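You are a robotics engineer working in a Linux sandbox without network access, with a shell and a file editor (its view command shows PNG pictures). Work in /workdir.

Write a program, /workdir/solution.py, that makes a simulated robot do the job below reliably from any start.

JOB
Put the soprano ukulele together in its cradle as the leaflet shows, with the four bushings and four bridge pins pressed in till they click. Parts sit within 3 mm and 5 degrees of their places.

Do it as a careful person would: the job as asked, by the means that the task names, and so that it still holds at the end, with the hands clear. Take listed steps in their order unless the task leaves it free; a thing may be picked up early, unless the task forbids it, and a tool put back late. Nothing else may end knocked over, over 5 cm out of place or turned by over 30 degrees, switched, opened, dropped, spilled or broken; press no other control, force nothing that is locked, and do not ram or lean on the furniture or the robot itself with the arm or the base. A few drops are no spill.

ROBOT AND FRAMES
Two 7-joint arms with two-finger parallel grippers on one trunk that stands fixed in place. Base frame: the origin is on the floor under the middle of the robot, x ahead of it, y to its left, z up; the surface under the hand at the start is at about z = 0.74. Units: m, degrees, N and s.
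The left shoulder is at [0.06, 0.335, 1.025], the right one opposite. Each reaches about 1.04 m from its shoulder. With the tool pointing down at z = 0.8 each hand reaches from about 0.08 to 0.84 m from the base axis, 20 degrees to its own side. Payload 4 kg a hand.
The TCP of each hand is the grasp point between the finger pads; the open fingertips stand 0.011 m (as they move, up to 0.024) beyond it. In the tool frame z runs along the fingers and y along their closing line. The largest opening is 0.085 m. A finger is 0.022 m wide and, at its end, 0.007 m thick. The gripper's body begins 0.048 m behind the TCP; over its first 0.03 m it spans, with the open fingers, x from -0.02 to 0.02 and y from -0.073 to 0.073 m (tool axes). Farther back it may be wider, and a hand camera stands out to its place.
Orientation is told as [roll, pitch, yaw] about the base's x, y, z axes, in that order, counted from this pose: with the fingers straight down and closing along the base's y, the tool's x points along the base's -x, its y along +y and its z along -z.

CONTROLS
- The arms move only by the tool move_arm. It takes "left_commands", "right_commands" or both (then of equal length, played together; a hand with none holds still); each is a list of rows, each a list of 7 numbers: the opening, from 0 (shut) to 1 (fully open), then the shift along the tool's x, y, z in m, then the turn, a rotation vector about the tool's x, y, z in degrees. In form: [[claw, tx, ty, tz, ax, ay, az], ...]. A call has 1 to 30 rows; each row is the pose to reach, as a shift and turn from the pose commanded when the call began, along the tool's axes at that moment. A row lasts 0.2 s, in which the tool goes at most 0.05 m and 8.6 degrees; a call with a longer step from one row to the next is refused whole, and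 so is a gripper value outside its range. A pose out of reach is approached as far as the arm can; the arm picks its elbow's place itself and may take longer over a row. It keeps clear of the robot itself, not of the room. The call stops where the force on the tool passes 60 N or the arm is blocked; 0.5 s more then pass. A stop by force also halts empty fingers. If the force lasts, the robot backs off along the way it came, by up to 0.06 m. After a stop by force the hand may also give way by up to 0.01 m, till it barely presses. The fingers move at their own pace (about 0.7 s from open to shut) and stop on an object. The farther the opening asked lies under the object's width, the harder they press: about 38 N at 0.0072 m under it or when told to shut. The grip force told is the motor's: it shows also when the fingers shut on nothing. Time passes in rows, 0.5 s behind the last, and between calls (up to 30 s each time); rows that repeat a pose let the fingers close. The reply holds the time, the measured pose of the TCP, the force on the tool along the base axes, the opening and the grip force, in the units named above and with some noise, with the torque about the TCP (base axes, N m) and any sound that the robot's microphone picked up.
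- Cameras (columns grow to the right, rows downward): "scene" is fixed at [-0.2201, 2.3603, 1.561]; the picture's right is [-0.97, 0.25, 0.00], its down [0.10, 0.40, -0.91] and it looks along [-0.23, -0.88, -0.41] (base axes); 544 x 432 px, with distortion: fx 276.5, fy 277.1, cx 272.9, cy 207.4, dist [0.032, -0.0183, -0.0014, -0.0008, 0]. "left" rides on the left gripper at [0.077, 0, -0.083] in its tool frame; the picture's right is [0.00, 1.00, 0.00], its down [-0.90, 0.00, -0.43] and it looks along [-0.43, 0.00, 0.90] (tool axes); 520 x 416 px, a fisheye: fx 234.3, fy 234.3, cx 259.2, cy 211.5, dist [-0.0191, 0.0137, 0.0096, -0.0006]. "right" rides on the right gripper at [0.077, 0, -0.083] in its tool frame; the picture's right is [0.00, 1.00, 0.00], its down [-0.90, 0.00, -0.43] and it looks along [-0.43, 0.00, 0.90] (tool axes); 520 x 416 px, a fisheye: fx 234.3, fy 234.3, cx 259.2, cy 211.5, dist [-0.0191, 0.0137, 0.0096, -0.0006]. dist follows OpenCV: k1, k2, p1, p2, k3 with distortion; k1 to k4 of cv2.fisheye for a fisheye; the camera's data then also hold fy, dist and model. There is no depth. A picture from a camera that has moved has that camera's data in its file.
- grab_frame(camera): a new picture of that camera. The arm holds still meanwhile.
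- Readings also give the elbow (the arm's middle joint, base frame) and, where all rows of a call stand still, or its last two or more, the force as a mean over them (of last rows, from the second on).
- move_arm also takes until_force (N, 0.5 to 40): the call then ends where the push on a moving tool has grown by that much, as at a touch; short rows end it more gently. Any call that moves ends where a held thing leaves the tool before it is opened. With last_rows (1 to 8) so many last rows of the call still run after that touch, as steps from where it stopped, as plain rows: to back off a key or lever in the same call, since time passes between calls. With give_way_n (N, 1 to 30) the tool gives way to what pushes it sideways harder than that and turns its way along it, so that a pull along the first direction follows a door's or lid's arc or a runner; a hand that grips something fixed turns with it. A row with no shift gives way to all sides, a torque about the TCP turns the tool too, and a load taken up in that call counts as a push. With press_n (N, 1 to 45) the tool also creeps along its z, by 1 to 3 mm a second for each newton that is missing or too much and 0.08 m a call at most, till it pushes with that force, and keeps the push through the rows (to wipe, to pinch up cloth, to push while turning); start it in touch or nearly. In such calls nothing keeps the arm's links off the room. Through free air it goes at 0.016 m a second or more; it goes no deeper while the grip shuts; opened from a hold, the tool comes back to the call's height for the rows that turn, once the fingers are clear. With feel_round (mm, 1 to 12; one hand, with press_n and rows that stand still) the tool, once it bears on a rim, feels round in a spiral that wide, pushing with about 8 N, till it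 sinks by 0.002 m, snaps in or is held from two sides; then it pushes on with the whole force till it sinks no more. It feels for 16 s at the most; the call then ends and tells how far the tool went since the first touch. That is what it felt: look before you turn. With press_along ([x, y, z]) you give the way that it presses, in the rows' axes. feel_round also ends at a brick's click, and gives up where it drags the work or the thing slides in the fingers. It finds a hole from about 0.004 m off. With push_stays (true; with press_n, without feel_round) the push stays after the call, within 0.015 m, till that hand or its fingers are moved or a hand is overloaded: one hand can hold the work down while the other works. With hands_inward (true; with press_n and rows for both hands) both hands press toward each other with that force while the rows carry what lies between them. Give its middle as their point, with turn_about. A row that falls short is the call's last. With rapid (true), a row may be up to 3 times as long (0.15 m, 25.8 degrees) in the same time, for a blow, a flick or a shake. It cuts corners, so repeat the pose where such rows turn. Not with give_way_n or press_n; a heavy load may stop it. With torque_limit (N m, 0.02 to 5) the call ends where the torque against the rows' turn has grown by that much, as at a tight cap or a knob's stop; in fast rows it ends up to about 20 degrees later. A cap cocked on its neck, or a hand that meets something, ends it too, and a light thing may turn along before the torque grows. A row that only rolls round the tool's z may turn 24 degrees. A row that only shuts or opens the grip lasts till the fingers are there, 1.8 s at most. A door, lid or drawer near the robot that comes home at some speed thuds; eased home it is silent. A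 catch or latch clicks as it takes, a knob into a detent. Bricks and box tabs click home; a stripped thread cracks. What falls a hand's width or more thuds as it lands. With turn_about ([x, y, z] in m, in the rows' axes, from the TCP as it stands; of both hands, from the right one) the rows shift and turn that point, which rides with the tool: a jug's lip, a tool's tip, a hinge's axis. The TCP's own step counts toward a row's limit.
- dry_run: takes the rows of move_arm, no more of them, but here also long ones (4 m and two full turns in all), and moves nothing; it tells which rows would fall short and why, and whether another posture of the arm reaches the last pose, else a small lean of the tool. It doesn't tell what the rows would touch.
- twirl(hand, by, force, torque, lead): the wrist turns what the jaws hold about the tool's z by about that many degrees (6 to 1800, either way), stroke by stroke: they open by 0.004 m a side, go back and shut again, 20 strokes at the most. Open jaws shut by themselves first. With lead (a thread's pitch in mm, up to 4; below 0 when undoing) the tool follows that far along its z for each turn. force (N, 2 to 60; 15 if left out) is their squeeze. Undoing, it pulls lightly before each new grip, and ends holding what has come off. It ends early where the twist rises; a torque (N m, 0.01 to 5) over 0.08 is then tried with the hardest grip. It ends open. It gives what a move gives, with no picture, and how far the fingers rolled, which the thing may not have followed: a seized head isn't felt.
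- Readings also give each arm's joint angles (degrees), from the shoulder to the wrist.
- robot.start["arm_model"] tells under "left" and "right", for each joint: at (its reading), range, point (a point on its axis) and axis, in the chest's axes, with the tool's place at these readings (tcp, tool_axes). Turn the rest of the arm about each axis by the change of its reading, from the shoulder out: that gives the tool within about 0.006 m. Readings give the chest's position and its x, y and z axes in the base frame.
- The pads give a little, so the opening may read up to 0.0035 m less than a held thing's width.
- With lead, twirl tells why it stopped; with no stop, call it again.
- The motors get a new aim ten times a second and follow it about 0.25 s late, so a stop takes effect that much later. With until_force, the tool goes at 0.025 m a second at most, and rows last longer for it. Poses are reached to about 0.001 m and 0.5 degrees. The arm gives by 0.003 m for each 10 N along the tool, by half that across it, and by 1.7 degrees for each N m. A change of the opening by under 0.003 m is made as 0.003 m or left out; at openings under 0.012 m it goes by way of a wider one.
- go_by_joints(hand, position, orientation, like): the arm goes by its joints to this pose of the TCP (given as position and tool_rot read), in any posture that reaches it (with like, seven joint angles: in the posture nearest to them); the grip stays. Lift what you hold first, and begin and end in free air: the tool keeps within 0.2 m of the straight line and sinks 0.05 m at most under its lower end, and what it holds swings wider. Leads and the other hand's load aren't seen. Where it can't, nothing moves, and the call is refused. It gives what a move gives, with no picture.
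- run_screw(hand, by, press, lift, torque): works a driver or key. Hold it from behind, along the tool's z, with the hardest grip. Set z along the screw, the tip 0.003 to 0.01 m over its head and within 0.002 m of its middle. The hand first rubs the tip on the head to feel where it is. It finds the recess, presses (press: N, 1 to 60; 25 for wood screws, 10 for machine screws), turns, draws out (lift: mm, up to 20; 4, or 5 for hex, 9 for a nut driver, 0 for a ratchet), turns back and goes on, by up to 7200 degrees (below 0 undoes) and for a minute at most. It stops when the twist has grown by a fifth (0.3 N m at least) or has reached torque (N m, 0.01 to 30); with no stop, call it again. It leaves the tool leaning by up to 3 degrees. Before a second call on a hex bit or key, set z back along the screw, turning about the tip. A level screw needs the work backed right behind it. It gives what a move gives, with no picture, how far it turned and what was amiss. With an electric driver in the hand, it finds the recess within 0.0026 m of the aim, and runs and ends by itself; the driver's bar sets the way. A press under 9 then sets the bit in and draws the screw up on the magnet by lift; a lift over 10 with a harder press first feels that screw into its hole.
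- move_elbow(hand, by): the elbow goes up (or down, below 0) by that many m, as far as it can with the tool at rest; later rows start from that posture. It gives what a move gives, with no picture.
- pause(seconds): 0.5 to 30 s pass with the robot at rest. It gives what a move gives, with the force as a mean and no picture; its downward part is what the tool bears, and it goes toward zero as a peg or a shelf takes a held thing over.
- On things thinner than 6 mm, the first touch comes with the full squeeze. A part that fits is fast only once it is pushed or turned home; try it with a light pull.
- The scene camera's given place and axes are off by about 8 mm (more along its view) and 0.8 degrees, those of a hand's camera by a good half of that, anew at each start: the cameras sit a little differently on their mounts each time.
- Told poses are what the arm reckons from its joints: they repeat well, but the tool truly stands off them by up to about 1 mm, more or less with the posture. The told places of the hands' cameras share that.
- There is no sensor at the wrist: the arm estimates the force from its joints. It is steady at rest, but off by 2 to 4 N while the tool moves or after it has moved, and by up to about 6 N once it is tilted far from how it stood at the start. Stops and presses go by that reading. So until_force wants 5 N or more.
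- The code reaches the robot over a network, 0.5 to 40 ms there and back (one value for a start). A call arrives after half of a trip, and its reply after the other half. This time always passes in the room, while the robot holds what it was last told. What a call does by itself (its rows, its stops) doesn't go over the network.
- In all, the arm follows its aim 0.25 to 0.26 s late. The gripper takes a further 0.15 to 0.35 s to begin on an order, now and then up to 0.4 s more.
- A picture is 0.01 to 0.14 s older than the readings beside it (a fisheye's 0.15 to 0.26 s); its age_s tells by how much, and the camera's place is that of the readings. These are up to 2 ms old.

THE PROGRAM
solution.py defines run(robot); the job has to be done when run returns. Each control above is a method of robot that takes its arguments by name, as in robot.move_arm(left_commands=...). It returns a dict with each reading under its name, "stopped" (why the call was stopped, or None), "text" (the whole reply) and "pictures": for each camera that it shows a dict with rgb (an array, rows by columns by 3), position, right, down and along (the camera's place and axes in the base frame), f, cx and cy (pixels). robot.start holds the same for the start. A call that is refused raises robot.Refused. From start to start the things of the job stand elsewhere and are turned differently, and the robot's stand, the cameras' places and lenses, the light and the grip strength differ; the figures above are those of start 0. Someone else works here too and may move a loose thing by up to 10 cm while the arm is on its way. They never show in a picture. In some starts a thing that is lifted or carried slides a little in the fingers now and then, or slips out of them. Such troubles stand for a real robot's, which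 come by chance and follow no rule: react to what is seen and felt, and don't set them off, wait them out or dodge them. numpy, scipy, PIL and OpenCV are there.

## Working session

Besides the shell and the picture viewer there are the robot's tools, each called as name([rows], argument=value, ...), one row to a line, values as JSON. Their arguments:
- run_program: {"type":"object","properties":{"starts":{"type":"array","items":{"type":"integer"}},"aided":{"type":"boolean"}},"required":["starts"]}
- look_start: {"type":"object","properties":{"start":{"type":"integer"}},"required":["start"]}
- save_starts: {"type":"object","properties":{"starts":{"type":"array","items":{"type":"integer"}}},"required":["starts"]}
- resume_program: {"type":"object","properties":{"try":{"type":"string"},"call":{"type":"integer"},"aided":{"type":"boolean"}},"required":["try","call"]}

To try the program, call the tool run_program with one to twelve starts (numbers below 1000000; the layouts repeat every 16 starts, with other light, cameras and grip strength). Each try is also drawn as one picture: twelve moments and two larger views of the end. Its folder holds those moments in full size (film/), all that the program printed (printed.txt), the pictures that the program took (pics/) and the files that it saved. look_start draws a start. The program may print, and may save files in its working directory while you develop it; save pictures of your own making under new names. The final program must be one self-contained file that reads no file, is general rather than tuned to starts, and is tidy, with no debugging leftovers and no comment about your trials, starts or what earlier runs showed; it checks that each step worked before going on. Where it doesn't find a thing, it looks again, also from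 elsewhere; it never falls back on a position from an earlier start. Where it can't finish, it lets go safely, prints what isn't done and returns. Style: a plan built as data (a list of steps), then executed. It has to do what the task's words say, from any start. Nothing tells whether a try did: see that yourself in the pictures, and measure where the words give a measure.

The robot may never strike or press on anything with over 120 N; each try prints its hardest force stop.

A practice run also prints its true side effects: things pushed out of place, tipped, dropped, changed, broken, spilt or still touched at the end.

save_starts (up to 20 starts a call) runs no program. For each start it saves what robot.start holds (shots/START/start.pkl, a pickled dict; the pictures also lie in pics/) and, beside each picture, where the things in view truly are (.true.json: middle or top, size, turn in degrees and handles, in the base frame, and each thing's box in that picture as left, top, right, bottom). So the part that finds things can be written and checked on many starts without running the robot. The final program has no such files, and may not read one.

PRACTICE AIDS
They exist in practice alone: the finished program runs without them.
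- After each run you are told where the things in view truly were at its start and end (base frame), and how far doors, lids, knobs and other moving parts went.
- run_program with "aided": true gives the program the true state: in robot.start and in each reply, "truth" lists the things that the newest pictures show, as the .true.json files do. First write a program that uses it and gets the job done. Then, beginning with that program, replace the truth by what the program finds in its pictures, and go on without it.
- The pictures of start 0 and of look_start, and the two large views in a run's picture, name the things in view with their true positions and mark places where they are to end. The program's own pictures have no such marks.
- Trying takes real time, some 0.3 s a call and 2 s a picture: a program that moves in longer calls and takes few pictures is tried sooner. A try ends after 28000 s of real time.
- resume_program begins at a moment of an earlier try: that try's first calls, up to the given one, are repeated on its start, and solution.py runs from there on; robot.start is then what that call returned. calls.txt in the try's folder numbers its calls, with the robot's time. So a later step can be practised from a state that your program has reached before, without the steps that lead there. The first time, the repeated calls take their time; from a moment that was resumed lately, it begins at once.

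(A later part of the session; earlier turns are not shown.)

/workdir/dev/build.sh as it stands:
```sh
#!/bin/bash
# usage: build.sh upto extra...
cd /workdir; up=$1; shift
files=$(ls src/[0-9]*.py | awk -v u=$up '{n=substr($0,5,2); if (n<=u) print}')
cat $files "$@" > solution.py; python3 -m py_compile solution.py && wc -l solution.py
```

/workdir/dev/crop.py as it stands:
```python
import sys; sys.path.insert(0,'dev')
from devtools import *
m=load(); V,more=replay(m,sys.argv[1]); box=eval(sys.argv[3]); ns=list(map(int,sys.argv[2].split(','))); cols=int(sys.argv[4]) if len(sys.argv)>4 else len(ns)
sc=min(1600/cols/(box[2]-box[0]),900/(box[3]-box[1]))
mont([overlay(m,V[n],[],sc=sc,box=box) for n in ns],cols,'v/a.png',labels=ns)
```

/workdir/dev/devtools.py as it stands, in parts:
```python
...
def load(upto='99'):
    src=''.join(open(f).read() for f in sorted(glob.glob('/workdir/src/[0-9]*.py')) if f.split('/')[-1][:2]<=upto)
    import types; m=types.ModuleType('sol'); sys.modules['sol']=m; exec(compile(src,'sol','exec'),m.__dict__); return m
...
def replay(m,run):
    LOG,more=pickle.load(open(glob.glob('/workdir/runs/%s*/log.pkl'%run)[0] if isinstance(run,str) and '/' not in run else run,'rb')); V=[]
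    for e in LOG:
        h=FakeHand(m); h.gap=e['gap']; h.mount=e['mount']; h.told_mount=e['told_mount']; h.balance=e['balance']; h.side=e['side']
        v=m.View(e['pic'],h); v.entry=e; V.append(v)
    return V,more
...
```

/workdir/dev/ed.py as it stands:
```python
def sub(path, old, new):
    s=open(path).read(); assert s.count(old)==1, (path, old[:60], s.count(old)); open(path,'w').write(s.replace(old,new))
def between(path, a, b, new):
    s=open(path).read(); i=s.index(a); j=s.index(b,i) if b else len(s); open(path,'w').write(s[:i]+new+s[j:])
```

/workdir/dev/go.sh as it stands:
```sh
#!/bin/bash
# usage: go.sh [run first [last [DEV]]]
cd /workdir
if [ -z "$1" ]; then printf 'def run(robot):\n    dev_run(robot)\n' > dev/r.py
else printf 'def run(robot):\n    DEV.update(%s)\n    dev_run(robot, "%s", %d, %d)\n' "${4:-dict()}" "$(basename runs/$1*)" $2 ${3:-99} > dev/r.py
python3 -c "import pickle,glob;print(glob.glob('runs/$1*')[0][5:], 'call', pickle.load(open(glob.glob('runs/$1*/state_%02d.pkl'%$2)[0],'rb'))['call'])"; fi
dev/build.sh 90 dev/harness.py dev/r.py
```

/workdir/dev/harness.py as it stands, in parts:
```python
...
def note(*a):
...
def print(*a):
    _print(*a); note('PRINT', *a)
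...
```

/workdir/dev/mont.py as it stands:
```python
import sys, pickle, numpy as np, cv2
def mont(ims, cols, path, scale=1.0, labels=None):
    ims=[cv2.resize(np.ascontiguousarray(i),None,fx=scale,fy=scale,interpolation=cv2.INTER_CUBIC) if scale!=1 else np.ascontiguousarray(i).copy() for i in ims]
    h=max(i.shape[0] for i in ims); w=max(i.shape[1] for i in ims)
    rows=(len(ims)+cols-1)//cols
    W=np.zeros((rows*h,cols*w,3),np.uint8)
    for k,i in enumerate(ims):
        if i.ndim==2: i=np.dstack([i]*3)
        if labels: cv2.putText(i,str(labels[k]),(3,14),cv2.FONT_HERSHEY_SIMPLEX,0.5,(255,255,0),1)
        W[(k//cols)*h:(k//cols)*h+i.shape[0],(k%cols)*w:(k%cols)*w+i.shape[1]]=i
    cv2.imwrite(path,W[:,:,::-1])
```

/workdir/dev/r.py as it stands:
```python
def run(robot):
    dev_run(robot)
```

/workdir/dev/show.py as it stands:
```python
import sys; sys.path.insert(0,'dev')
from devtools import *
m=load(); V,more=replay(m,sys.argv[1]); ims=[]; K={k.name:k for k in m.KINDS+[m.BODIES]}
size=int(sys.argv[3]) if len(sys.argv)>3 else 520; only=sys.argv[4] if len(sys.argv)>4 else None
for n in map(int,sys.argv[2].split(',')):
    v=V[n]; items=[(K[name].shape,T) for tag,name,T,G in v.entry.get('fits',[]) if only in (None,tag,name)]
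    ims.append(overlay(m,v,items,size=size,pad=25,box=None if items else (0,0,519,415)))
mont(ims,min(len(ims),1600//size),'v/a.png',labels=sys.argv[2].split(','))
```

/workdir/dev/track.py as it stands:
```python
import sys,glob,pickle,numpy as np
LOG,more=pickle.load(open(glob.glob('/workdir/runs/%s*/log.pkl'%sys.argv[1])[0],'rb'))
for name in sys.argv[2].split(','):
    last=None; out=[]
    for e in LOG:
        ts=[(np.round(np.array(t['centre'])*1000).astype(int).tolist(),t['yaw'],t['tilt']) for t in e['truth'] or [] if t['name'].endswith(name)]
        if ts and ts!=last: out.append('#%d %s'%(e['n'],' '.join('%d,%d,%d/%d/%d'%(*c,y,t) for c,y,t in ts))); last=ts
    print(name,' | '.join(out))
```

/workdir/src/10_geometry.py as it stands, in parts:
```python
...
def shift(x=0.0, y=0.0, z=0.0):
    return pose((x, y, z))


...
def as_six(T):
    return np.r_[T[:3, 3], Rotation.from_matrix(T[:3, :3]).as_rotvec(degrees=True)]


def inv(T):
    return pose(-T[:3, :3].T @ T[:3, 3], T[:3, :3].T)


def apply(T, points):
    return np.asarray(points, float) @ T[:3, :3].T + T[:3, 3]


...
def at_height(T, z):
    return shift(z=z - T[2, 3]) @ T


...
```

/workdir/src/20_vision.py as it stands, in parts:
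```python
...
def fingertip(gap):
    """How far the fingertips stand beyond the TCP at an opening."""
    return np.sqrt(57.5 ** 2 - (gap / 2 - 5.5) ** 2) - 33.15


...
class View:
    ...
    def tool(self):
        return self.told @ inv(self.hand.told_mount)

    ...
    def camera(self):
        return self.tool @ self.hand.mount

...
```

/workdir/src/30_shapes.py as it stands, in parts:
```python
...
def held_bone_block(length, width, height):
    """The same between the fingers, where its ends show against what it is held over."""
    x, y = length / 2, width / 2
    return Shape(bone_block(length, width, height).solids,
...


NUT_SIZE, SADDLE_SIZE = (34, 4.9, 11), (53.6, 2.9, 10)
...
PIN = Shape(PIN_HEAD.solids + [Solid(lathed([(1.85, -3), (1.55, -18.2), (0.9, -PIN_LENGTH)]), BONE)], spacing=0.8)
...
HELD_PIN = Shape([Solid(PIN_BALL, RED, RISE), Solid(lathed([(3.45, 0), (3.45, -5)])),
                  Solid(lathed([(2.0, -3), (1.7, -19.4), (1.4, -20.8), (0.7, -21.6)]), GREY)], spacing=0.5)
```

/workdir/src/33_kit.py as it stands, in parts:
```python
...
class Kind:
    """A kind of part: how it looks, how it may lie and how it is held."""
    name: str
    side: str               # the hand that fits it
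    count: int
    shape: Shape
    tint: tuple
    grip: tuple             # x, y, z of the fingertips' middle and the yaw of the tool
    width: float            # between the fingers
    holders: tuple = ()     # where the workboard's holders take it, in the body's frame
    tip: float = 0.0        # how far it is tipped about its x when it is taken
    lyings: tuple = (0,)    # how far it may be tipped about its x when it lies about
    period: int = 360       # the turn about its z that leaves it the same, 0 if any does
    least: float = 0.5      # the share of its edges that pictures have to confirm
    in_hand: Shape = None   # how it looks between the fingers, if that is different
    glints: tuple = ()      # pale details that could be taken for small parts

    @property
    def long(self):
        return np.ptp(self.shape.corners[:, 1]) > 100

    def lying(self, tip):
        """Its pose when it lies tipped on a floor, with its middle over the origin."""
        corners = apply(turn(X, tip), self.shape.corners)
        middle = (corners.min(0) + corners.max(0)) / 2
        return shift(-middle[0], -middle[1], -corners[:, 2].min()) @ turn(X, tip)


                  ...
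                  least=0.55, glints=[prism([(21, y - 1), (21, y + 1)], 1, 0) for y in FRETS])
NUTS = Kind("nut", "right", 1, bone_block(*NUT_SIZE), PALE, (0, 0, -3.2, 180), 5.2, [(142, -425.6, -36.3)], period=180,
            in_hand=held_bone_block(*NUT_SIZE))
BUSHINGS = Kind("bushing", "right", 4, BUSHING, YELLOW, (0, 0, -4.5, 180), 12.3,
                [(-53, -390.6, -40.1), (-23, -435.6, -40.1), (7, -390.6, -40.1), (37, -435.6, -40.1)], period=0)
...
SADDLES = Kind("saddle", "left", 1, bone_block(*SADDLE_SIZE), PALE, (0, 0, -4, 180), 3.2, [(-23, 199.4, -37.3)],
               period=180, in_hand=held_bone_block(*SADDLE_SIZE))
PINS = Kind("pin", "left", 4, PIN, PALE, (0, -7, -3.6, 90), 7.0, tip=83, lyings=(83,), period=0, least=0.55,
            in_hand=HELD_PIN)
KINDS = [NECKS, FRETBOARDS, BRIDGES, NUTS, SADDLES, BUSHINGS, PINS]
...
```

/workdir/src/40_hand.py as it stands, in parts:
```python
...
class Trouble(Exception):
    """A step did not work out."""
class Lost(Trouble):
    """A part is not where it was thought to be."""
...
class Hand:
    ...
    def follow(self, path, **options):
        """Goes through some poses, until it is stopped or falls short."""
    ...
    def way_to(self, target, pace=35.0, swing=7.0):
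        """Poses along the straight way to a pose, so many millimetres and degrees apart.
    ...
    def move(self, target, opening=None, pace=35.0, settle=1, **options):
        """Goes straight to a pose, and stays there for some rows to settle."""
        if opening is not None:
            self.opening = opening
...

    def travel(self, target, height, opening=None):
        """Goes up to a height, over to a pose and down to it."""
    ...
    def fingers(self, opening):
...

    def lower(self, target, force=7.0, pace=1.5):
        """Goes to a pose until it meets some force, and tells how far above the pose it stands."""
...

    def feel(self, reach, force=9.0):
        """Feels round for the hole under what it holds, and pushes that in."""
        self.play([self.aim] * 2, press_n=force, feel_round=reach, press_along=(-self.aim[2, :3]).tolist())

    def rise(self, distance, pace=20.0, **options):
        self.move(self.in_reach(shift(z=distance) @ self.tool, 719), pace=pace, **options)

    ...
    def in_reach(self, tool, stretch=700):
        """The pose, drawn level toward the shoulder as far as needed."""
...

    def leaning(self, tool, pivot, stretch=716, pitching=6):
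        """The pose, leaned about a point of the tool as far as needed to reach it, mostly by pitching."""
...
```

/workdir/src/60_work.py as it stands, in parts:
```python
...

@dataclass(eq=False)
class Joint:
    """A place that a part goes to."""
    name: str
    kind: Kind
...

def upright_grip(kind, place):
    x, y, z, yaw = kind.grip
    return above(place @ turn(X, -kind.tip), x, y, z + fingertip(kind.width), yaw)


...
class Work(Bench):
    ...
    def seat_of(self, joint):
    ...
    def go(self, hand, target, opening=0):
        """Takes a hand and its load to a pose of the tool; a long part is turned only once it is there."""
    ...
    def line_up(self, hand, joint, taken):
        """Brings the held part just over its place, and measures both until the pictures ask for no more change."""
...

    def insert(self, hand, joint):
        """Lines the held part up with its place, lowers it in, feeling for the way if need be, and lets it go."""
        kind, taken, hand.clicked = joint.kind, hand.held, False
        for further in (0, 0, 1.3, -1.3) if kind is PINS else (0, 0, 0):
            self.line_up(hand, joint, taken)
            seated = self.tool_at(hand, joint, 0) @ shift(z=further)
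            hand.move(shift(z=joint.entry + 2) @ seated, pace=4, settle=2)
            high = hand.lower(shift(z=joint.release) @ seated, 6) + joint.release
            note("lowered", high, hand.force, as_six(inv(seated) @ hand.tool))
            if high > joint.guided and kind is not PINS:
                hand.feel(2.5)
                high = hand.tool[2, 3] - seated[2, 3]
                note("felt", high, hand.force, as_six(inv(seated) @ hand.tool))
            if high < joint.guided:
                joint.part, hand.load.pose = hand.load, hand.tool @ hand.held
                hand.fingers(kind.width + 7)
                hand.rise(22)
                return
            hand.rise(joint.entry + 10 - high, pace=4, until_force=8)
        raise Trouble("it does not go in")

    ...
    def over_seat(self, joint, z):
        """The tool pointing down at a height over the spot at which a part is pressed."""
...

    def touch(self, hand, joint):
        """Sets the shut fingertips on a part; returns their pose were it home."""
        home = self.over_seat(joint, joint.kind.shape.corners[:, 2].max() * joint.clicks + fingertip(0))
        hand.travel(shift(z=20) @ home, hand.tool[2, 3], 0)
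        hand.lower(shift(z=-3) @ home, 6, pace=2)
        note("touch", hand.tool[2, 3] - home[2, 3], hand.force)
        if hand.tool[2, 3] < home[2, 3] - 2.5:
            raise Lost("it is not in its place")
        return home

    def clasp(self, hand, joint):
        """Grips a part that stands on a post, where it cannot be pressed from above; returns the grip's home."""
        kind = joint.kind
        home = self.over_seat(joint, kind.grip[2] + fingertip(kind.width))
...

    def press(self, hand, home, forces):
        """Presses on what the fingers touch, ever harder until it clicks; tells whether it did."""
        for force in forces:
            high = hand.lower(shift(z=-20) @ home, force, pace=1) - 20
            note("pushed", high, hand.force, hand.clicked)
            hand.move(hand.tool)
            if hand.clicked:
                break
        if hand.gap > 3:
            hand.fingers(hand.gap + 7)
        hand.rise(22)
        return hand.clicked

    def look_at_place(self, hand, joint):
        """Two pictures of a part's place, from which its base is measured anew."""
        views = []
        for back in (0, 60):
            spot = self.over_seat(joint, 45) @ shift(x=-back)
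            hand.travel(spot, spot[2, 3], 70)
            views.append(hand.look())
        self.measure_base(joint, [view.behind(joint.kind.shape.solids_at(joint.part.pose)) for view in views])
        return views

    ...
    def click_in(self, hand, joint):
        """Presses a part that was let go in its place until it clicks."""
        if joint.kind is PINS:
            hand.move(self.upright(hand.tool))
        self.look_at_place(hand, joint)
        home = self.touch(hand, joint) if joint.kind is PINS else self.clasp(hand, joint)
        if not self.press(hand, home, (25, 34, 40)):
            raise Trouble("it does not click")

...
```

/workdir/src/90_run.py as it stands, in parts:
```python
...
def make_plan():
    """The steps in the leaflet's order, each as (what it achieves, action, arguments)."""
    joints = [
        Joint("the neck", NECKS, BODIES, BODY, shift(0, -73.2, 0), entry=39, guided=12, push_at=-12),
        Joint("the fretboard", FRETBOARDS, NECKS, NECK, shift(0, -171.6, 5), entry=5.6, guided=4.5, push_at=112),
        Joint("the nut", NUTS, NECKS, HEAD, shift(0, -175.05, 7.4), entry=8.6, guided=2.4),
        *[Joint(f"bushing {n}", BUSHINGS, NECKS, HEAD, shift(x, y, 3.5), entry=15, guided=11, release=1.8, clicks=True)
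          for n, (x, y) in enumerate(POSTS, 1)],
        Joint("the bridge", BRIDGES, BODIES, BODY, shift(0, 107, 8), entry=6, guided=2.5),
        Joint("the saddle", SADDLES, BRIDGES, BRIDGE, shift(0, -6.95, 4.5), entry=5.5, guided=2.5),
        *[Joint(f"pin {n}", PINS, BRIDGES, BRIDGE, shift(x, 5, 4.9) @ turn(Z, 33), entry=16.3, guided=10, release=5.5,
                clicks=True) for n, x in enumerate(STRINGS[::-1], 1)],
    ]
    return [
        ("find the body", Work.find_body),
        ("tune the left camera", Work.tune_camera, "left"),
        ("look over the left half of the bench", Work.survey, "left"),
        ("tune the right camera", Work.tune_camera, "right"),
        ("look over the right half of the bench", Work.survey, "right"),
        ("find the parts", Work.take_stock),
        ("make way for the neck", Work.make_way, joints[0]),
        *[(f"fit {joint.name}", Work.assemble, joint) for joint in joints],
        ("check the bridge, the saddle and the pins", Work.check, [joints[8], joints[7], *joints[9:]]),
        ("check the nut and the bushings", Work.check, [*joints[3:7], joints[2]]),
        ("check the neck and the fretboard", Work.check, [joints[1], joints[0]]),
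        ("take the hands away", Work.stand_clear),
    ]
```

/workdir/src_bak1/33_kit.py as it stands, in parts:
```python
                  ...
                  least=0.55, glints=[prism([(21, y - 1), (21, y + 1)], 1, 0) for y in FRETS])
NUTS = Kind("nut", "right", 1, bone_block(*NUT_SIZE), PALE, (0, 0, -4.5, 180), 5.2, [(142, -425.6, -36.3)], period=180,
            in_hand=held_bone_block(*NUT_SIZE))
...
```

```bash
cd /workdir && grep -v -E "examine|hold|  > heard" runs/029_start3/notes.txt | cut -c1-130 | sed -n '7,$p' | grep -v "base "
```

```text
  55   85.8 [('neck', [145.0, -108.0, -15.0]), ('fretboard', [151.0, -47.0, -39.0]), ('bridge', [136.0, 238.0, -39.0]), ('nut', [1
  55   85.8 ==== step 6 make way for the neck real 44
  55   85.8 ==== step 7 fit the neck real 44
  64  101.9 grip 38.20 0.04
  73  117.5 lowered 0.23 [ 0.1 -1.3  3.7] [-0.01  0.34 -0.23  0.04  0.06 -0.06]
  82  125.4 inspect neck [0.54 0.38 0.99 0.31 0.48 0.42] [0.88 0.97] #21
  82  125.4 misfit 1.44 0.29 0.71
  82  125.4 ==== step 8 fit the fretboard real 59
  94  145.5 grip 40.00 -0.07
 103  158.0 lowered 0.56 [-0.5  1.   3.4] [ 0.05  0.28 -0.56  0.16 -0.17 -0.01]
 111  165.1 inspect fretboard [-0.07  0.42  0.59 -0.11  0.22  0.16] [0.63 0.65] #27
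 111  165.1 misfit 0.56 0.39 0.29
 111  165.1 ==== step 9 fit the nut real 76
 123  185.1 grip 5.00 -0.17
 132  197.1 lowered 7.83 [ 2.3 -1.6 -0.8] [-0.39 -0.56 -7.83 -0.01 -0.15  0.14]
 133  214.4    > the right tool went since the first touch: [-0.0038, -0.0055, -0.0029]
 133  214.4 felt 0.43 [ 2.6 -0.4  6.3] [-2.89  5.14 -0.43  0.39  0.26  0.53]
 142  222.8 inspect nut [-1.67 -0.35  0.77 -0.05 -0.97 -0.57] [1.   0.93] #33
 142  222.8 misfit 1.61 0.78 1.13
 142  222.8 ==== step 10 fit bushing 1 real 111
 151  233.6 grip 12.20 -0.22
 160  245.2 lowered 1.87 [0.6 0.  0.5] [-0.   -0.02 -1.87 -0.18 -0.07  0.02]
 171  257.6 clasp 1.82 12.20 [ 1.  -0.7  0.6]
 172  261.9 pushed 1.12 [ 0.9 -0.1  2.3] False
 174  267.9 pushed -2.48 [-2.9 -1.9 29.8] True
 177  271.6 ==== step 11 fit bushing 2 real 134
 187  283.1 grip 12.20 -0.41
 196  295.1 lowered 1.47 [ 0.6 -0.8 -0.1] [ 0.22 -0.41 -1.47 -0.18 -0.09  0.01]
 207  308.3 clasp 1.93 12.20 [ 0.2 -0.5  1.6]
 208  312.2 pushed -0.17 [-0.6 -1.4  1.3] True
 211  315.8 ==== step 12 fit bushing 3 real 154
 221  326.9 grip 12.20 -0.37
 230  338.7 lowered 1.16 [ 0.1 -1.  -0.2] [-0.42 -0.32 -1.16 -0.2  -0.09 -0.04]
 241  351.9 clasp 2.03 12.20 [ 1.1 -0.1  0.7]
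 242  356.4 pushed 0.03 [-0.6 -1.1  2.7] True
 245  359.8 ==== step 13 fit bushing 4 real 172
 255  370.8 grip 12.20 -0.47
 264  383.1 lowered 2.33 [ 0.4 -0.9  0.5] [ 0.03 -0.78 -2.32 -0.02  0.05 -0.14]
 275  396.5 clasp 1.85 12.20 [-0.1  0.4  0.3]
 276  400.3 pushed 0.35 [-0.6 -0.3  0.1] True
 279  403.7 ==== step 14 fit the bridge real 192
 291  424.8 grip 25.90 -0.03
 302  438.5 lowered 0.14 [-0.6  0.2  3.3] [-0.2   0.28 -0.13  0.17  0.4  -0.06]
 310  445.4 inspect bridge [-0.37  0.11  0.46  0.18 -0.71  0.14] [0.8  0.86] #64
 310  445.4 misfit 0.35 0.46 0.75
 310  445.4 ==== step 15 fit the saddle real 210
 319  456.0 grip 2.90 -0.29
 328  467.1 lowered 0.33 [-1.   0.1  4.7] [ 0.62 -0.25 -0.33 -0.1   0.02 -0.25]
 336  474.2 inspect saddle [ 0.45 -0.11  0.86  0.22  0.29  0.08] [0.95 1.  ] #70
 336  474.2 misfit 0.44 0.86 0.37
 336  474.2 ==== step 16 fit pin 1 real 225
 343  489.8 floor -1.17 [-1.7  0.2  6. ]
 345  492.1 grip 0.00 -0.71
 345  492.1 PRINT The pin: the fingers closed on nothing.
 345  492.1 TROUBLE [  51.16  287.48  -30.99  -17.32 -178.97   -0.19]
 361  525.4 floor -2.18 [-1.9 -0.7  4.6]
 363  528.3 grip 6.80 -0.81
 375  545.7 lowered 7.37 [2.4 1.2 2.5] [ 7.35  0.32 -0.55 -0.05  0.47 -0.01]
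 387  563.0 touch 4.86 [ 0.4 -0.2 -0.5]
 388  568.3 pushed -0.24 [-1.2 -0.5  2. ] True
 390  570.3 ==== step 17 fit pin 2 real 268
 397  583.4 floor -1.48 [-2.3  0.1  4.2]
 399  586.1 grip 6.80 -0.70
 411  605.9 lowered 6.86 [1.1 0.5 3.4] [ 6.83  0.01 -0.74  0.04  0.38  0.06]
 423  622.9 touch 5.62 [ 0.4 -0.5  0.6]
 424  628.7 pushed -0.68 [-0.9  1.   2.8] True
 426  630.8 ==== step 18 fit pin 3 real 307
 433  643.8 floor -0.81 [-1.2  0.1  4.3]
 435  646.4 grip 7.20 -0.79
 447  666.3 lowered 7.38 [2.4 0.4 2.3] [ 7.36  0.23 -0.5  -0.05  0.06  0.17]
 459  683.5 touch 5.61 [-0.8  0.5  1.2]
 460  689.0 pushed -0.39 [-0.8  0.6  2.4] True
 462  691.1 ==== step 19 fit pin 4 real 352
 469  706.2 floor -3.10 [-1.   0.7  1. ]
 471  708.7 grip 24.80 0.37
 485  729.9 floor -0.63 [-1.  -0.3  4. ]
 487  732.5 grip 7.20 -0.80
 499  750.6 lowered 7.54 [2.8 1.6 3.2] [ 7.55  0.   -0.55 -0.18  0.32 -0.12]
 511  767.9 touch 5.16 [-0.6  0.5 -0.9]
 512  773.3 pushed -0.64 [-0.4  0.   2.9] True
 514  775.4 ==== step 20 check the bridge, the saddle and the pins real 400
 521  783.7 inspect saddle [-0.59  0.23  1.27  0.05 -0.15  0.12] [0.97 1.  ] #100
 521  783.7 misfit 0.62 1.27 0.20
 521  783.7 inspect bridge [ 0.21  0.94  0.77  0.32 -0.57 -0.18] [0.72 0.68] #100
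 521  783.7 misfit 1.00 0.77 0.68
 521  783.7 inspect pin [-0.37 -0.3   0.91  0.   -0.    0.  ] [0.53 0.73] #100
 521  783.7 misfit 0.48 0.91 0.00
 521  783.7 inspect pin [ 0.15 -0.63  2.08  0.   -0.    0.  ] [0.56 0.68] #100
 521  783.7 misfit 0.65 2.08 0.00
 521  783.7 inspect pin [ 0.35 -0.82  2.24  0.   -0.    0.  ] [0.5  0.66] #100
 521  783.7 misfit 0.89 2.24 0.00
 521  783.7 inspect pin [ 0.1   0.69  0.74  0.   -0.    0.  ] [0.51 0.58] #100
 521  783.7 misfit 0.69 0.74 0.00
 521  783.7 ==== step 21 check the nut and the bushings real 405
 531  800.8 inspect bushing [-0.57 -0.22  0.41  0.   -0.   -0.  ] [0.71 0.89] #102
 531  800.8 misfit 0.61 0.41 0.00
 531  800.8 inspect bushing [ 0.51 -0.13  1.12  0.   -0.   -0.  ] [0.71 0.44] #102
 531  800.8 misfit 0.52 1.12 0.00
 531  800.8 inspect bushing [ 0.    0.25  1.61  0.   -0.   -0.  ] [0.73 0.77] #102
 531  800.8 misfit 0.25 1.61 0.00
 531  800.8 inspect bushing [ 0.53  0.15  1.3   0.   -0.   -0.  ] [0.73 0.37] #102
 531  800.8 misfit 0.55 1.30 0.00
 531  800.8 inspect nut [-1.57 -0.44  0.93 -0.76 -1.16 -0.67] [1.   0.95] #102
 531  800.8 misfit 1.55 0.93 1.54
 531  800.8 ==== step 22 check the neck and the fretboard real 412
 541  817.3 inspect fretboard [ 0.64  0.33  0.37 -0.04  0.08 -0.06] [0.61 0.64] #104
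 541  817.3 misfit 0.81 0.30 0.10
 541  817.3 inspect neck [0.29 0.26 1.37 0.74 0.22 0.29] [0.67 0.59] #104
 541  817.3 misfit 0.99 -0.29 0.82
 541  817.3 ==== step 23 take the hands away real 418
```

```bash
cd /workdir && awk '$1>=337 && $1<=364' runs/029_start3/notes.txt | cut -c1-150; awk '$1>=340 && $1<=347' runs/029_start3/trace.txt | cut -c1-170; python3 dev/track.py 029_start3 pin | tr '|' '\n' | sed -n 1,12p | cut -c1-200; python3 dev/show.py 029_start3 71,74 780
```

```text
 339  483.4 examine pin [-1.04  0.11  0.09  0.   -2.12 -0.26] [0.87] #71
 343  489.8 floor -1.17 [-1.7  0.2  6. ]
 345  492.1 grip 0.00 -0.71
 345  492.1 PRINT The pin: the fingers closed on nothing.
 345  492.1 TROUBLE [  51.16  287.48  -30.99  -17.32 -178.97   -0.19]
 357  518.9 examine pin [-0.18 -0.28  0.68 -0.02 -1.13 -0.14] [0.84] #74
 361  525.4 floor -2.18 [-1.9 -0.7  4.6]
 363  528.3 grip 6.80 -0.81
 340  485.2 move_ l rows 4 open 19.0  | pos [634.2 348.8 807. ] rot [  0.4  -0.3 -11. ] gap 18.7 grip 0 F [ 0.1 -0.8 -1. ]
 341  486.6 move_ l rows 4 open 19.0  | pos [634.9 348.  792.6] rot [ -0.3   0.2 -11. ] gap 18.7 grip 0 F [-0.2  0.  -1.3]
 342  488.5 move_ l rows 7 open 19.0 {'until_force': 6} | pos [634.8 348.6 776.9] rot [ -0.3   0.1 -11. ] gap 18.7 grip 0 F [0.1 0.2 1.4]
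 343  489.8 move_ l rows 4 open 19.0 {'until_force': 6} | pos [634.7 348.8 776.8] rot [ -0.4   0.1 -11. ] gap 19.1 grip 1 F [-1.7  0.2  6. ]
 344  490.8 move_ l rows 2 open 19.0  | pos [634.7 348.5 777. ] rot [  0.1   0.2 -11. ] gap 18.7 grip 0 F [-0.2 -0.2  0.6]
 345  492.1 move_ l rows 2 open 0.0  | pos [634.7 348.4 776.9] rot [  0.1   0.2 -11. ] gap 0.0 grip 34 F [-0.1 -0.1  0.6]
 346  493.4 move_ l rows 2 open 6.0  | pos [634.8 348.4 777. ] rot [  0.1   0.2 -11. ] gap 6.1 grip 0 F [ 0.  -0.7  0.4]
 347  494.6 move_ l rows 3 open 6.0  | pos [634.8 348.6 802. ] rot [  0.1   0.2 -11. ] gap 6.1 grip 0 F [ 0.1  0.2 -1.3]
pin #0 565,363,743/-65/90 583,400,743/62/83 455,364,743/66/83 650,345,756/-9/83 
 #1 583,400,743/62/83 455,364,743/66/83 650,345,756/-9/83 
 #2 565,363,743/-65/90 455,364,743/66/83 650,345,756/-9/83 
 #3 565,363,743/-65/90 583,400,743/62/83 455,364,743/66/83 650,345,756/-9/83 
 #4 565,363,743/-65/90 583,400,743/62/83 650,345,756/-9/83 
 #5 565,363,743/-65/90 583,400,743/62/83 455,364,743/66/83 650,345,756/-9/83 
 #18 565,363,743/-65/90 583,400,743/62/83 455,364,743/66/83 650,346,756/56/83 
 #22 455,364,743/66/83 
 #23 583,400,743/62/83 
 #30 455,364,743/66/83 
 #58 583,400,743/62/83 455,364,743/66/83 651,346,756/56/83 
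 #60 565,363,743/-65/90 583,400,743/62/83 455,364,743/66/83 651,346,756/56/83 
```

View /workdir/v/a.png

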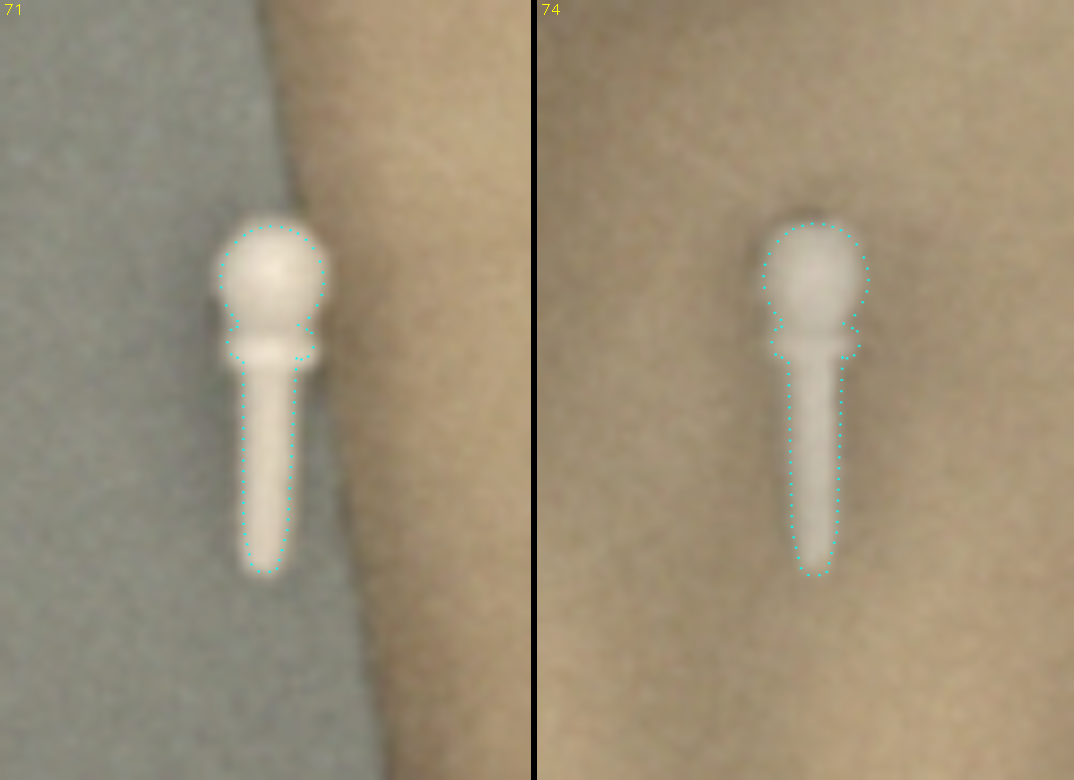

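```bash
cd /workdir && python3 dev/track.py 029_start3 pin | tr '|' '\n' | sed -n 13,22p | cut -c1-200; python3 - <<'EOF'
import sys; sys.path.insert(0,'dev')
from devtools import *
m=load(); V,more=replay(m,'029_start3')
for n in (71,74):
    for tag,name,T,G in V[n].entry['fits']: print(n,T[:3,3],m.apply(T,m.PIN.middle),T[:3,2], V[n].camera[:3,3])
print(more['body'][:3,3])
EOF
python3 dev/crop.py 029_start3 71,72,73 "(0,0,519,415)" 3
```

```text
 #66 565,363,743/-65/90 583,400,743/62/83 651,346,756/56/83 
 #67 565,363,743/-65/90 583,400,743/62/83 455,364,743/66/83 651,346,756/56/83 
 #71 565,363,743/-65/90 583,400,743/62/83 651,346,756/56/83 
 #72 565,363,743/-65/90 583,400,743/62/83 455,364,743/66/83 670,275,756/74/84 
 #74 565,363,743/-65/90 583,400,743/62/83 455,364,743/66/83 
 #75 538,213,847/108/1 670,275,756/74/84 
 #76 589,246,847/108/1 
 #77 602,170,837/108/2 
 #78 565,363,743/-65/90 583,400,743/62/83 602,171,819/108/1 670,275,756/74/84 
 #80 565,363,743/-65/90 583,400,743/62/83 670,275,756/74/84 
71 [640.78 346.74 758.02] [649.3  345.06 756.95] [-0.97  0.19  0.12] [619.31 352.7  891.5 ]
74 [458.94 356.87 746.33] [453.23 363.41 745.27] [ 0.65 -0.75  0.12] [470.47 338.98 879.41]
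[583.05  60.41 807.85]
```

View /workdir/v/a.png

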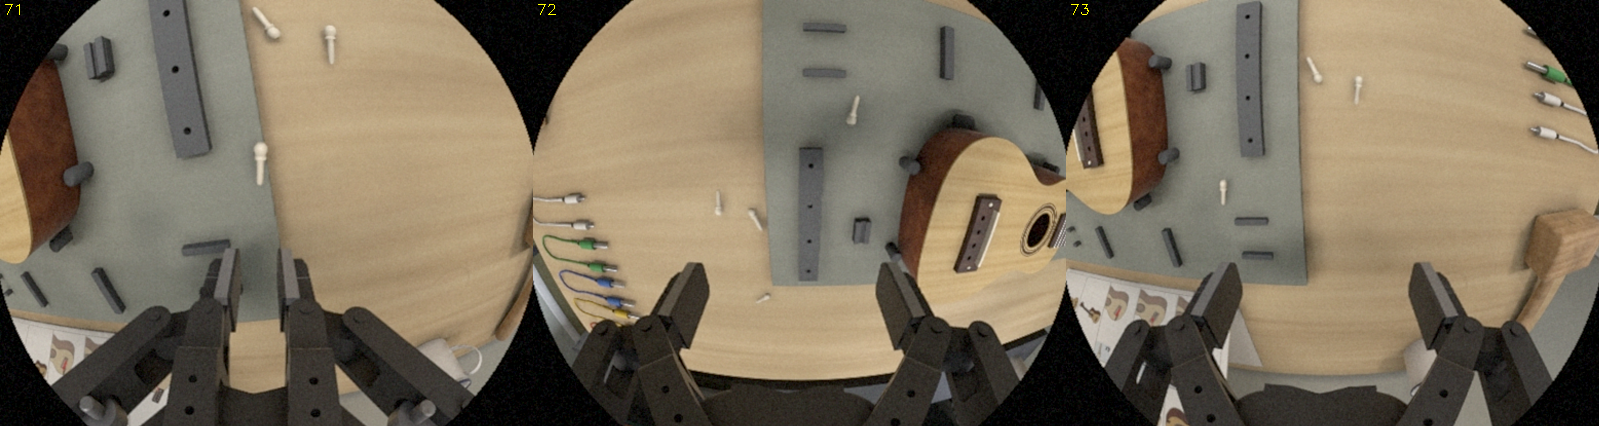

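```bash
cd /workdir && cat > /tmp/e3.py <<'EOF'
import sys; sys.path.insert(0,'dev')
from ed import *
W='src/60_work.py'
between(W,'    def insert','    def upright','''    def insert(self, hand, joint):
        """Lines the held part up with its place, tries lightly here and there till it goes in, and lets it go."""
        taken, hand.clicked = hand.held, False
        for offsets in joint.kind.tries:
            self.line_up(hand, joint, taken)
            for x, y in offsets:
                seated = self.seat_of(joint) @ shift(x, y) @ inv(hand.held)
                hand.follow([at_height(hand.aim, seated[2, 3] + joint.entry + 2)] * (hand.tool[2, 3] < seated[2, 3] + joint.entry + 2)
                            + hand.way_to(shift(z=joint.entry + 2) @ seated, pace=4)[1:] + [shift(z=joint.entry + 2) @ seated] * 3)
                high = hand.lower(shift(z=joint.release) @ seated, 6) + joint.release
                note("lowered", x, y, high, hand.force, as_six(inv(seated) @ hand.tool))
                if high < joint.guided:
                    joint.part, hand.load.pose = hand.load, hand.tool @ hand.held
                    hand.fingers(joint.kind.width + 7)
                    hand.rise(22)
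                    return
                hand.move(at_height(hand.aim, seated[2, 3] + joint.entry + 3), pace=4, settle=0, until_force=8)
        raise Trouble("it does not go in")

''')
sub(W,'''                hand.follow([at_height(hand.aim, seated[2, 3] + joint.entry + 2)] * (hand.tool[2, 3] < seated[2, 3] + joint.entry + 2)
                            + hand.way_to(shift(z=joint.entry + 2) @ seated, pace=4)[1:] + [shift(z=joint.entry + 2) @ seated] * 3)
''','''                hand.move(shift(z=joint.entry + 2) @ seated, pace=4, settle=2)
''')
between(W,'    def touch','    def press','''    def touch(self, hand, joint):
        """Sets the fingertips on a part, close astride a tuner's post; returns their pose were it home."""
        opening = DEV.get('astride', 5) if joint.kind is BUSHINGS else 0
        home = self.over_seat(joint, (3.7 if joint.kind is PINS else 0) + fingertip(opening))
        home = hand.leaning(home, Z * fingertip(opening), 712)
        hand.travel(shift(z=20) @ home, hand.tool[2, 3], opening)
        hand.lower(shift(z=-3) @ home, 6, pace=2)
        note("touch", hand.tool[2, 3] - home[2, 3], hand.gap, hand.force)
        if hand.tool[2, 3] < home[2, 3] - 2.3:
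            raise Lost("it is not in its place")
        return home

''')
sub(W,'''            note("pushed", high, hand.force, hand.clicked)''','''            note("pushed", force, high, hand.gap, hand.force, hand.clicked)''')
sub(W,'''        if hand.gap > 3:
            hand.fingers(hand.gap + 7)
''','''        if hand.opening:
            hand.fingers(20)
''')
sub(W,'''        home = self.touch(hand, joint) if joint.kind is PINS else self.clasp(hand, joint)
        if not self.press(hand, home, (25, 34, 40)):''','''        if not self.press(hand, self.touch(hand, joint), DEV.get('forces', (25, 34, 40))):''')
sub(W,'''            spot = self.over_seat(joint, 45) @ shift(x=-back)
''','''            spot = hand.in_reach(self.over_seat(joint, 45) @ shift(x=-back), 712)
''')
K='src/33_kit.py'
sub(K,'PALE, (0, 0, -3.2, 180), 5.2','PALE, (0, 0, -4.5, 180), 5.2')
sub(K,'''    glints: tuple = ()      # pale details that could be taken for small parts
''','''    glints: tuple = ()      # pale details that could be taken for small parts
    tries: tuple = ROUND    # rounds of offsets at which it is tried in its place; each round begins with pictures
''')
sub(K,'''

@dataclass(eq=False)
class Kind:''','''
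# Where a part is tried when it does not go in at once.
ROUND = ([(0, 0)] + [(1.1 * np.cos(a), 1.1 * np.sin(a)) for a in np.radians([0, 180, 60, 240, 120, 300])],) * 3
ACROSS = ([(0, y) for y in (0, 0.8, -0.8, 1.6, -1.6)],) * 2
SINGLY = [(0, 0)], [(0, 0)], [(0, 1.2)], [(0, -1.2)]


@dataclass(eq=False)
class Kind:''')
sub(K,'in_hand=held_bone_block(*NUT_SIZE))','in_hand=held_bone_block(*NUT_SIZE), tries=ACROSS)')
sub(K,'in_hand=held_bone_block(*SADDLE_SIZE))','in_hand=held_bone_block(*SADDLE_SIZE), tries=ACROSS)')
sub(K,'in_hand=HELD_PIN)','in_hand=HELD_PIN, tries=SINGLY)')
R='src/90_run.py'
sub(R,'entry=8.6, guided=2.4)','entry=8.6, guided=3.2)')
between('src/40_hand.py','    def feel','    def rise','')
EOF
python3 /tmp/e3.py; dev/go.sh 029_start2 10 13 "dict(forces=(12,16,20,24,28,32,36,40))"
```

```text
029_start2 call 192
1706 solution.py
```

resume_program(try="029_start2", call=192, aided=true)

```text
start 2: the program ran to its end; ended at 555 s after 167 calls; force stops 0; side effects: none; picture: runs/030_start2/film.png
truly, at the start (base frame, m): ukulele neck middle [0.705, -0.191, 0.77], turned -1.0 degrees; fretboard middle [0.785, 0.121, 0.765], turned -90.0 degrees; bone nut middle [0.775, -0.365, 0.766], turned -90.0 degrees; bridge middle [0.77, 0.3, 0.765], turned -90.0 degrees; bone saddle middle [0.61, 0.26, 0.766], turned -90.0 degrees; bridge pin middle [0.512, 0.256, 0.743], turned -19.0 degrees; soprano ukulele body middle [0.633, 0.105, 0.784], turned -90.0 degrees
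truly, at the end (base frame, m): ukulele neck middle [0.632, -0.139, 0.794], turned -90.0 degrees; fretboard middle [0.633, -0.077, 0.81], turned -90.0 degrees; bone nut middle [0.631, -0.185, 0.81], turned -89.0 degrees; bridge middle [0.77, 0.301, 0.765], turned -90.0 degrees; bone saddle middle [0.61, 0.26, 0.766], turned -90.0 degrees; tuner bushing middle [0.648, -0.218, 0.808], turned -90.0 degrees; tuner bushing middle [0.616, -0.218, 0.808], turned -90.0 degrees; tuner bushing middle [0.647, -0.253, 0.808], turned -90.0 degrees; tuner bushing middle [0.615, -0.253, 0.808], turned -91.0 degrees; ukulele workboard middle [0.685, -0.029, 0.767], turned -90.0 degrees; yellow plug middle [0.395, 0.613, 0.747], turned 119.0 degrees; yellow plug middle [0.435, 0.613, 0.747], turned 168.0 degrees; red plug middle [0.365, 0.613, 0.747], turned 171.0 degrees; blue plug middle [0.465, 0.613, 0.747], turned 31.0 degrees; red plug middle [0.325, 0.613, 0.747], turned 13.0 degrees; blue plug middle [0.505, 0.613, 0.747], turned 170.0 degrees
```

```bash
cd /workdir && grep -v -E "examine|  > heard" runs/030_start2/notes.txt | cut -c1-130; grep -A14 -m1 "open 5.0" runs/030_start2/trace.txt | cut -c1-170
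```

```text
 193  309.3 ==== step 10 fit bushing 1 real 0
 203  320.9 grip 12.40 -0.66
 207  325.5 hold bushing [ 0.21  0.    0.05 -0.   -0.03 -0.  ] [0.44] #2
 210  328.5 hold bushing [ 0.11  0.    0.03  0.   -0.04 -0.  ] [0.6] #3
 210  328.5 base neck [ 0.08  0.36  0.03  0.01 -0.03 -0.05] [0.83 0.62] #3
 212  331.5 lowered 0 0 14.29 [-2.9 -0.2  0.2] [  0.85  -0.31 -14.28  -0.11  -0.13   0.05]
 215  335.1 lowered 1.10 0.00 14.79 [ 0.  -0.5  2.4] [  0.35   0.09 -14.78   0.29   0.27   0.04]
 218  339.9 lowered -1.10 0.00 1.69 [-0.4  0.2  0.3] [ 0.78  0.19 -1.68 -0.21 -0.23  0.05]
 225  346.6 base neck [ 0.1  -0.17 -0.34  0.04 -0.04 -0.01] [0.68 0.83] #5
 228  351.4 touch 5.20 5.60 [-0.5 -0.4  0.3]
 229  354.6 pushed 12 1.00 5.60 [ 0.4 -1.8  2.3] False
 231  358.7 pushed 16 1.00 5.60 [-0.6 -0.9  3.4] False
 233  363.4 pushed 20 1.00 5.60 [-1.6 -2.3  4.5] False
 235  368.9 pushed 24 -0.30 5.60 [-0.2 -2.9  2.9] True
 238  372.3 ==== step 11 fit bushing 2 real 40
 248  383.9 grip 12.40 0.49
 252  389.1 hold bushing [ 0.03 -0.   -0.   -0.   -0.04  0.  ] [0.32] #8
 255  392.0 hold bushing [ 0.05 -0.   -0.01  0.   -0.07 -0.  ] [0.52] #9
 255  392.0 base neck [-2.07  0.04 -0.47  0.02 -0.01 -0.12] [0.91 0.68] #9
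 257  396.4 lowered 0 0 1.68 [-0.2 -0.2  0.5] [ 0.03  0.24 -1.68 -0.22 -0.08  0.32]
 264  403.2 base neck [ 0.04  0.   -0.42  0.01 -0.02 -0.05] [0.68 0.93] #11
 267  408.5 touch 7.58 1.20 [-1.1 -0.6  3.4]
 268  411.0 pushed 12 6.88 4.00 [-0.3 -0.9  0.2] False
 270  416.1 pushed 16 1.18 5.60 [-0.7 -1.5  1.7] False
 272  420.7 pushed 20 1.08 5.60 [-0.1  0.1  5.5] False
 274  425.9 pushed 24 0.08 5.60 [0.2 0.7 2.7] True
 277  429.3 ==== step 12 fit bushing 3 real 75
 287  441.7 grip 12.40 0.36
 291  446.3 hold bushing [-0.1  -0.    0.01  0.   -0.05 -0.  ] [0.44] #14
 294  449.2 hold bushing [-0.09  0.   -0.04 -0.   -0.06 -0.  ] [0.62] #15
 294  449.2 base neck [-0.66 -0.71 -0.26 -0.01  0.   -0.3 ] [0.93 0.65] #15
 296  453.3 lowered 0 0 1.91 [ 0.4 -0.2  0.3] [ 0.22  0.21 -1.91 -0.29  0.18  0.16]
 303  459.4 base neck [ 0.34  0.09 -0.37  0.02 -0.04  0.14] [0.71 0.93] #17
 306  464.8 touch 6.62 4.00 [ 0.1 -0.7  2.3]
 307  468.5 pushed 12 1.42 5.60 [0.4 1.  1.6] False
 309  472.5 pushed 16 1.22 5.60 [ 0.3 -0.1  2.3] False
 311  477.4 pushed 20 1.22 5.60 [-0.7  0.9  3. ] False
 313  482.6 pushed 24 1.22 5.60 [-0.8  0.   2.7] False
 315  488.4 pushed 28 -0.08 5.60 [-2.5  0.6  3.8] True
 318  492.9 ==== step 13 fit bushing 4 real 116
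 328  505.7 grip 12.40 0.02
 332  510.9 hold bushing [ 0.54  0.    0.04  0.   -0.06 -0.  ] [0.38] #20
 335  513.8 hold bushing [ 0.51 -0.    0.06  0.   -0.08 -0.  ] [0.69] #21
 335  513.8 base neck [ 0.54  0.56 -0.19  0.02 -0.    0.04] [0.98 0.75] #21
 337  518.0 lowered 0 0 1.90 [-1.5 -0.6  0.6] [ 0.14  0.62 -1.9  -0.32  0.14  0.25]
 344  524.8 base neck [-0.03 -0.03 -0.42  0.01 -0.02  0.1 ] [0.72 0.98] #23
 347  530.7 touch 1.18 5.60 [ 0.1 -1.7  1.6]
 348  532.9 pushed 12 1.18 5.60 [ 0.2 -1.   2.8] False
 350  536.8 pushed 16 1.18 5.60 [-0.4 -1.1  2.4] False
 352  541.0 pushed 20 1.08 5.60 [-0.2 -2.1  2.7] False
 354  546.0 pushed 24 1.18 5.60 [ 0.4 -2.3  2.7] False
 356  551.5 pushed 28 -0.02 5.60 [-0.9 -2.1  3. ] True
 226  347.6 move_ r rows 2 open 5.0  | pos [ 650.5 -216.8  856.4] rot [   0.    -0.2 -179.8] gap 5.6 grip 0 F [-2.7  1.1 -0.3]
 227  348.9 move_ r rows 4 open 5.0  | pos [ 650.  -217.3  855.4] rot [   0.     0.  -179.9] gap 5.6 grip 0 F [-1.9  0.4 -0.6]
 228  351.4 move_ r rows 13 open 5.0 {'until_force': 6} | pos [ 650.9 -217.7  840.9] rot [   0.     0.  -179.9] gap 5.6 grip 1 F [-0.5 -0.4  0.3]
 229  354.6 move_ r rows 27 open 5.0 {'until_force': 12} | pos [ 650.1 -217.5  836.7] rot [   0.2    0.2 -180. ] gap 5.6 grip 1 F [ 0.4 -1.8  2.3]
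 230  355.6 move_ r rows 2 open 5.0  | pos [ 650.2 -217.5  836.7] rot [   0.1    0.2 -180. ] gap 5.6 grip 2 F [ 0.1 -1.7  1.6]
 231  358.7 move_ r rows 23 open 5.0 {'until_force': 16} | pos [ 650.9 -218.   836.7] rot [ -0.3  -0.1 180. ] gap 5.6 grip 2 F [-0.6 -0.9  3.4]
 232  359.6 move_ r rows 2 open 5.0  | pos [ 650.5 -217.9  836.7] rot [ -0.2   0.1 180. ] gap 5.6 grip 2 F [ 0.9 -2.   3.9]
 233  363.4 move_ r rows 23 open 5.0 {'until_force': 20} | pos [ 650.4 -217.8  836.7] rot [  0.1   0.1 179.9] gap 5.6 grip 2 F [-1.6 -2.3  4.5]
 234  364.4 move_ r rows 2 open 5.0  | pos [ 649.9 -217.4  837. ] rot [  0.1   0.3 179.9] gap 5.6 grip 2 F [ 0.5 -2.1  4.6]
 235  368.9 move_ r rows 23 open 5.0 {'until_force': 24} | pos [ 650.7 -217.5  835.4] rot [   0.3    0.  -179.6] gap 5.6 grip 34 F [-0.2 -2.9  2.9]
 236  369.9 move_ r rows 2 open 5.0  | pos [ 650.1 -217.6  835.8] rot [   0.2    0.2 -179.6] gap 5.6 grip 34 F [ 0.8 -0.7  2.5]
 237  371.2 move_ r rows 2 open 20.0  | pos [ 649.5 -217.9  834.6] rot [  -0.3   -0.3 -179.6] gap 20.0 grip 0 F [-0.5 -0.4  0.7]
 238  372.3 move_ r rows 3 open 20.0  | pos [ 649.6 -218.2  856.9] rot [  -0.3   -0.3 -179.6] gap 20.0 grip 0 F [-0.8 -1.2  0.4]
 239  373.3 move_ r rows 1 open 20.0  | pos [ 649.9 -218.6  863.7] rot [  -0.3   -0.3 -179.6] gap 20.0 grip 0 F [-0.8 -1.6  0.1]
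 240  375.2 move_ r rows 6 open 24.3  | pos [ 549.4 -374.2  863.5] rot [  0.2   0.2 179.6] gap 24.0 grip 0 F [-0.8 -0.4 -0.7]
```

```bash
cd /workdir && cat > /tmp/e4.py <<'EOF'
import sys; sys.path.insert(0,'dev')
from ed import *
W='src/60_work.py'
sub(W,'''        hand.travel(shift(z=20) @ home, hand.tool[2, 3], opening)
        hand.lower(shift(z=-3) @ home, 6, pace=2)
''','''        hand.travel(shift(z=20) @ home, hand.tool[2, 3], 2 * opening)
        if opening:
            hand.lower(shift(z=3.5) @ home, 6, pace=4)
            hand.fingers(opening)
            note("astride", hand.tool[2, 3] - home[2, 3], hand.gap, hand.force, hand.reply[hand.side + "_grip_force"])
        hand.lower(shift(z=-3) @ home, 6, pace=2)
''')
sub(W,"DEV.get('astride', 5)","DEV.get('astride', 6)")
sub(W,'''note("pushed", force, high, hand.gap, hand.force, hand.clicked)''','''note("pushed", force, high, hand.gap, hand.force, hand.reply[hand.side + "_grip_force"], hand.clicked)''')
EOF
python3 /tmp/e4.py; dev/go.sh 029_start2 10 13 "dict(forces=(20,24,28,32,36,40))"
```

```text
029_start2 call 192
1710 solution.py
```

resume_program(try="029_start2", call=192, aided=true)

```text
start 2: the program ran to its end; ended at 514 s after 151 calls; force stops 0; side effects: none; picture: runs/031_start2/film.png
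truly, at the start (base frame, m): ukulele neck middle [0.705, -0.191, 0.77], turned -1.0 degrees; fretboard middle [0.785, 0.121, 0.765], turned -90.0 degrees; bone nut middle [0.775, -0.365, 0.766], turned -90.0 degrees; bridge middle [0.77, 0.3, 0.765], turned -90.0 degrees; bone saddle middle [0.61, 0.26, 0.766], turned -90.0 degrees; bridge pin middle [0.512, 0.256, 0.743], turned -19.0 degrees; soprano ukulele body middle [0.633, 0.105, 0.784], turned -90.0 degrees
truly, at the end (base frame, m): ukulele neck middle [0.633, -0.139, 0.794], turned -90.0 degrees; fretboard middle [0.633, -0.077, 0.81], turned -90.0 degrees; bone nut middle [0.633, -0.186, 0.81], turned -89.0 degrees; bridge middle [0.77, 0.3, 0.765], turned -90.0 degrees; bone saddle middle [0.61, 0.26, 0.766], turned -90.0 degrees; bridge pin middle [0.512, 0.256, 0.743], turned -19.0 degrees; bridge pin middle [0.546, 0.241, 0.756], turned 123.0 degrees; bridge pin middle [0.561, 0.367, 0.743], turned 103.0 degrees; bridge pin middle [0.696, 0.295, 0.756], turned 143.0 degrees; tuner bushing middle [0.649, -0.218, 0.808], turned -91.0 degrees; tuner bushing middle [0.617, -0.218, 0.808], turned -90.0 degrees; tuner bushing middle [0.649, -0.253, 0.808], turned -92.0 degrees; tuner bushing middle [0.617, -0.253, 0.808], turned -90.0 degrees; ukulele workboard middle [0.685, -0.03, 0.767], turned -90.0 degrees; yellow plug middle [0.395, 0.613, 0.747], turned 119.0 degrees; yellow plug middle [0.435, 0.613, 0.747], turned 168.0 degrees
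```

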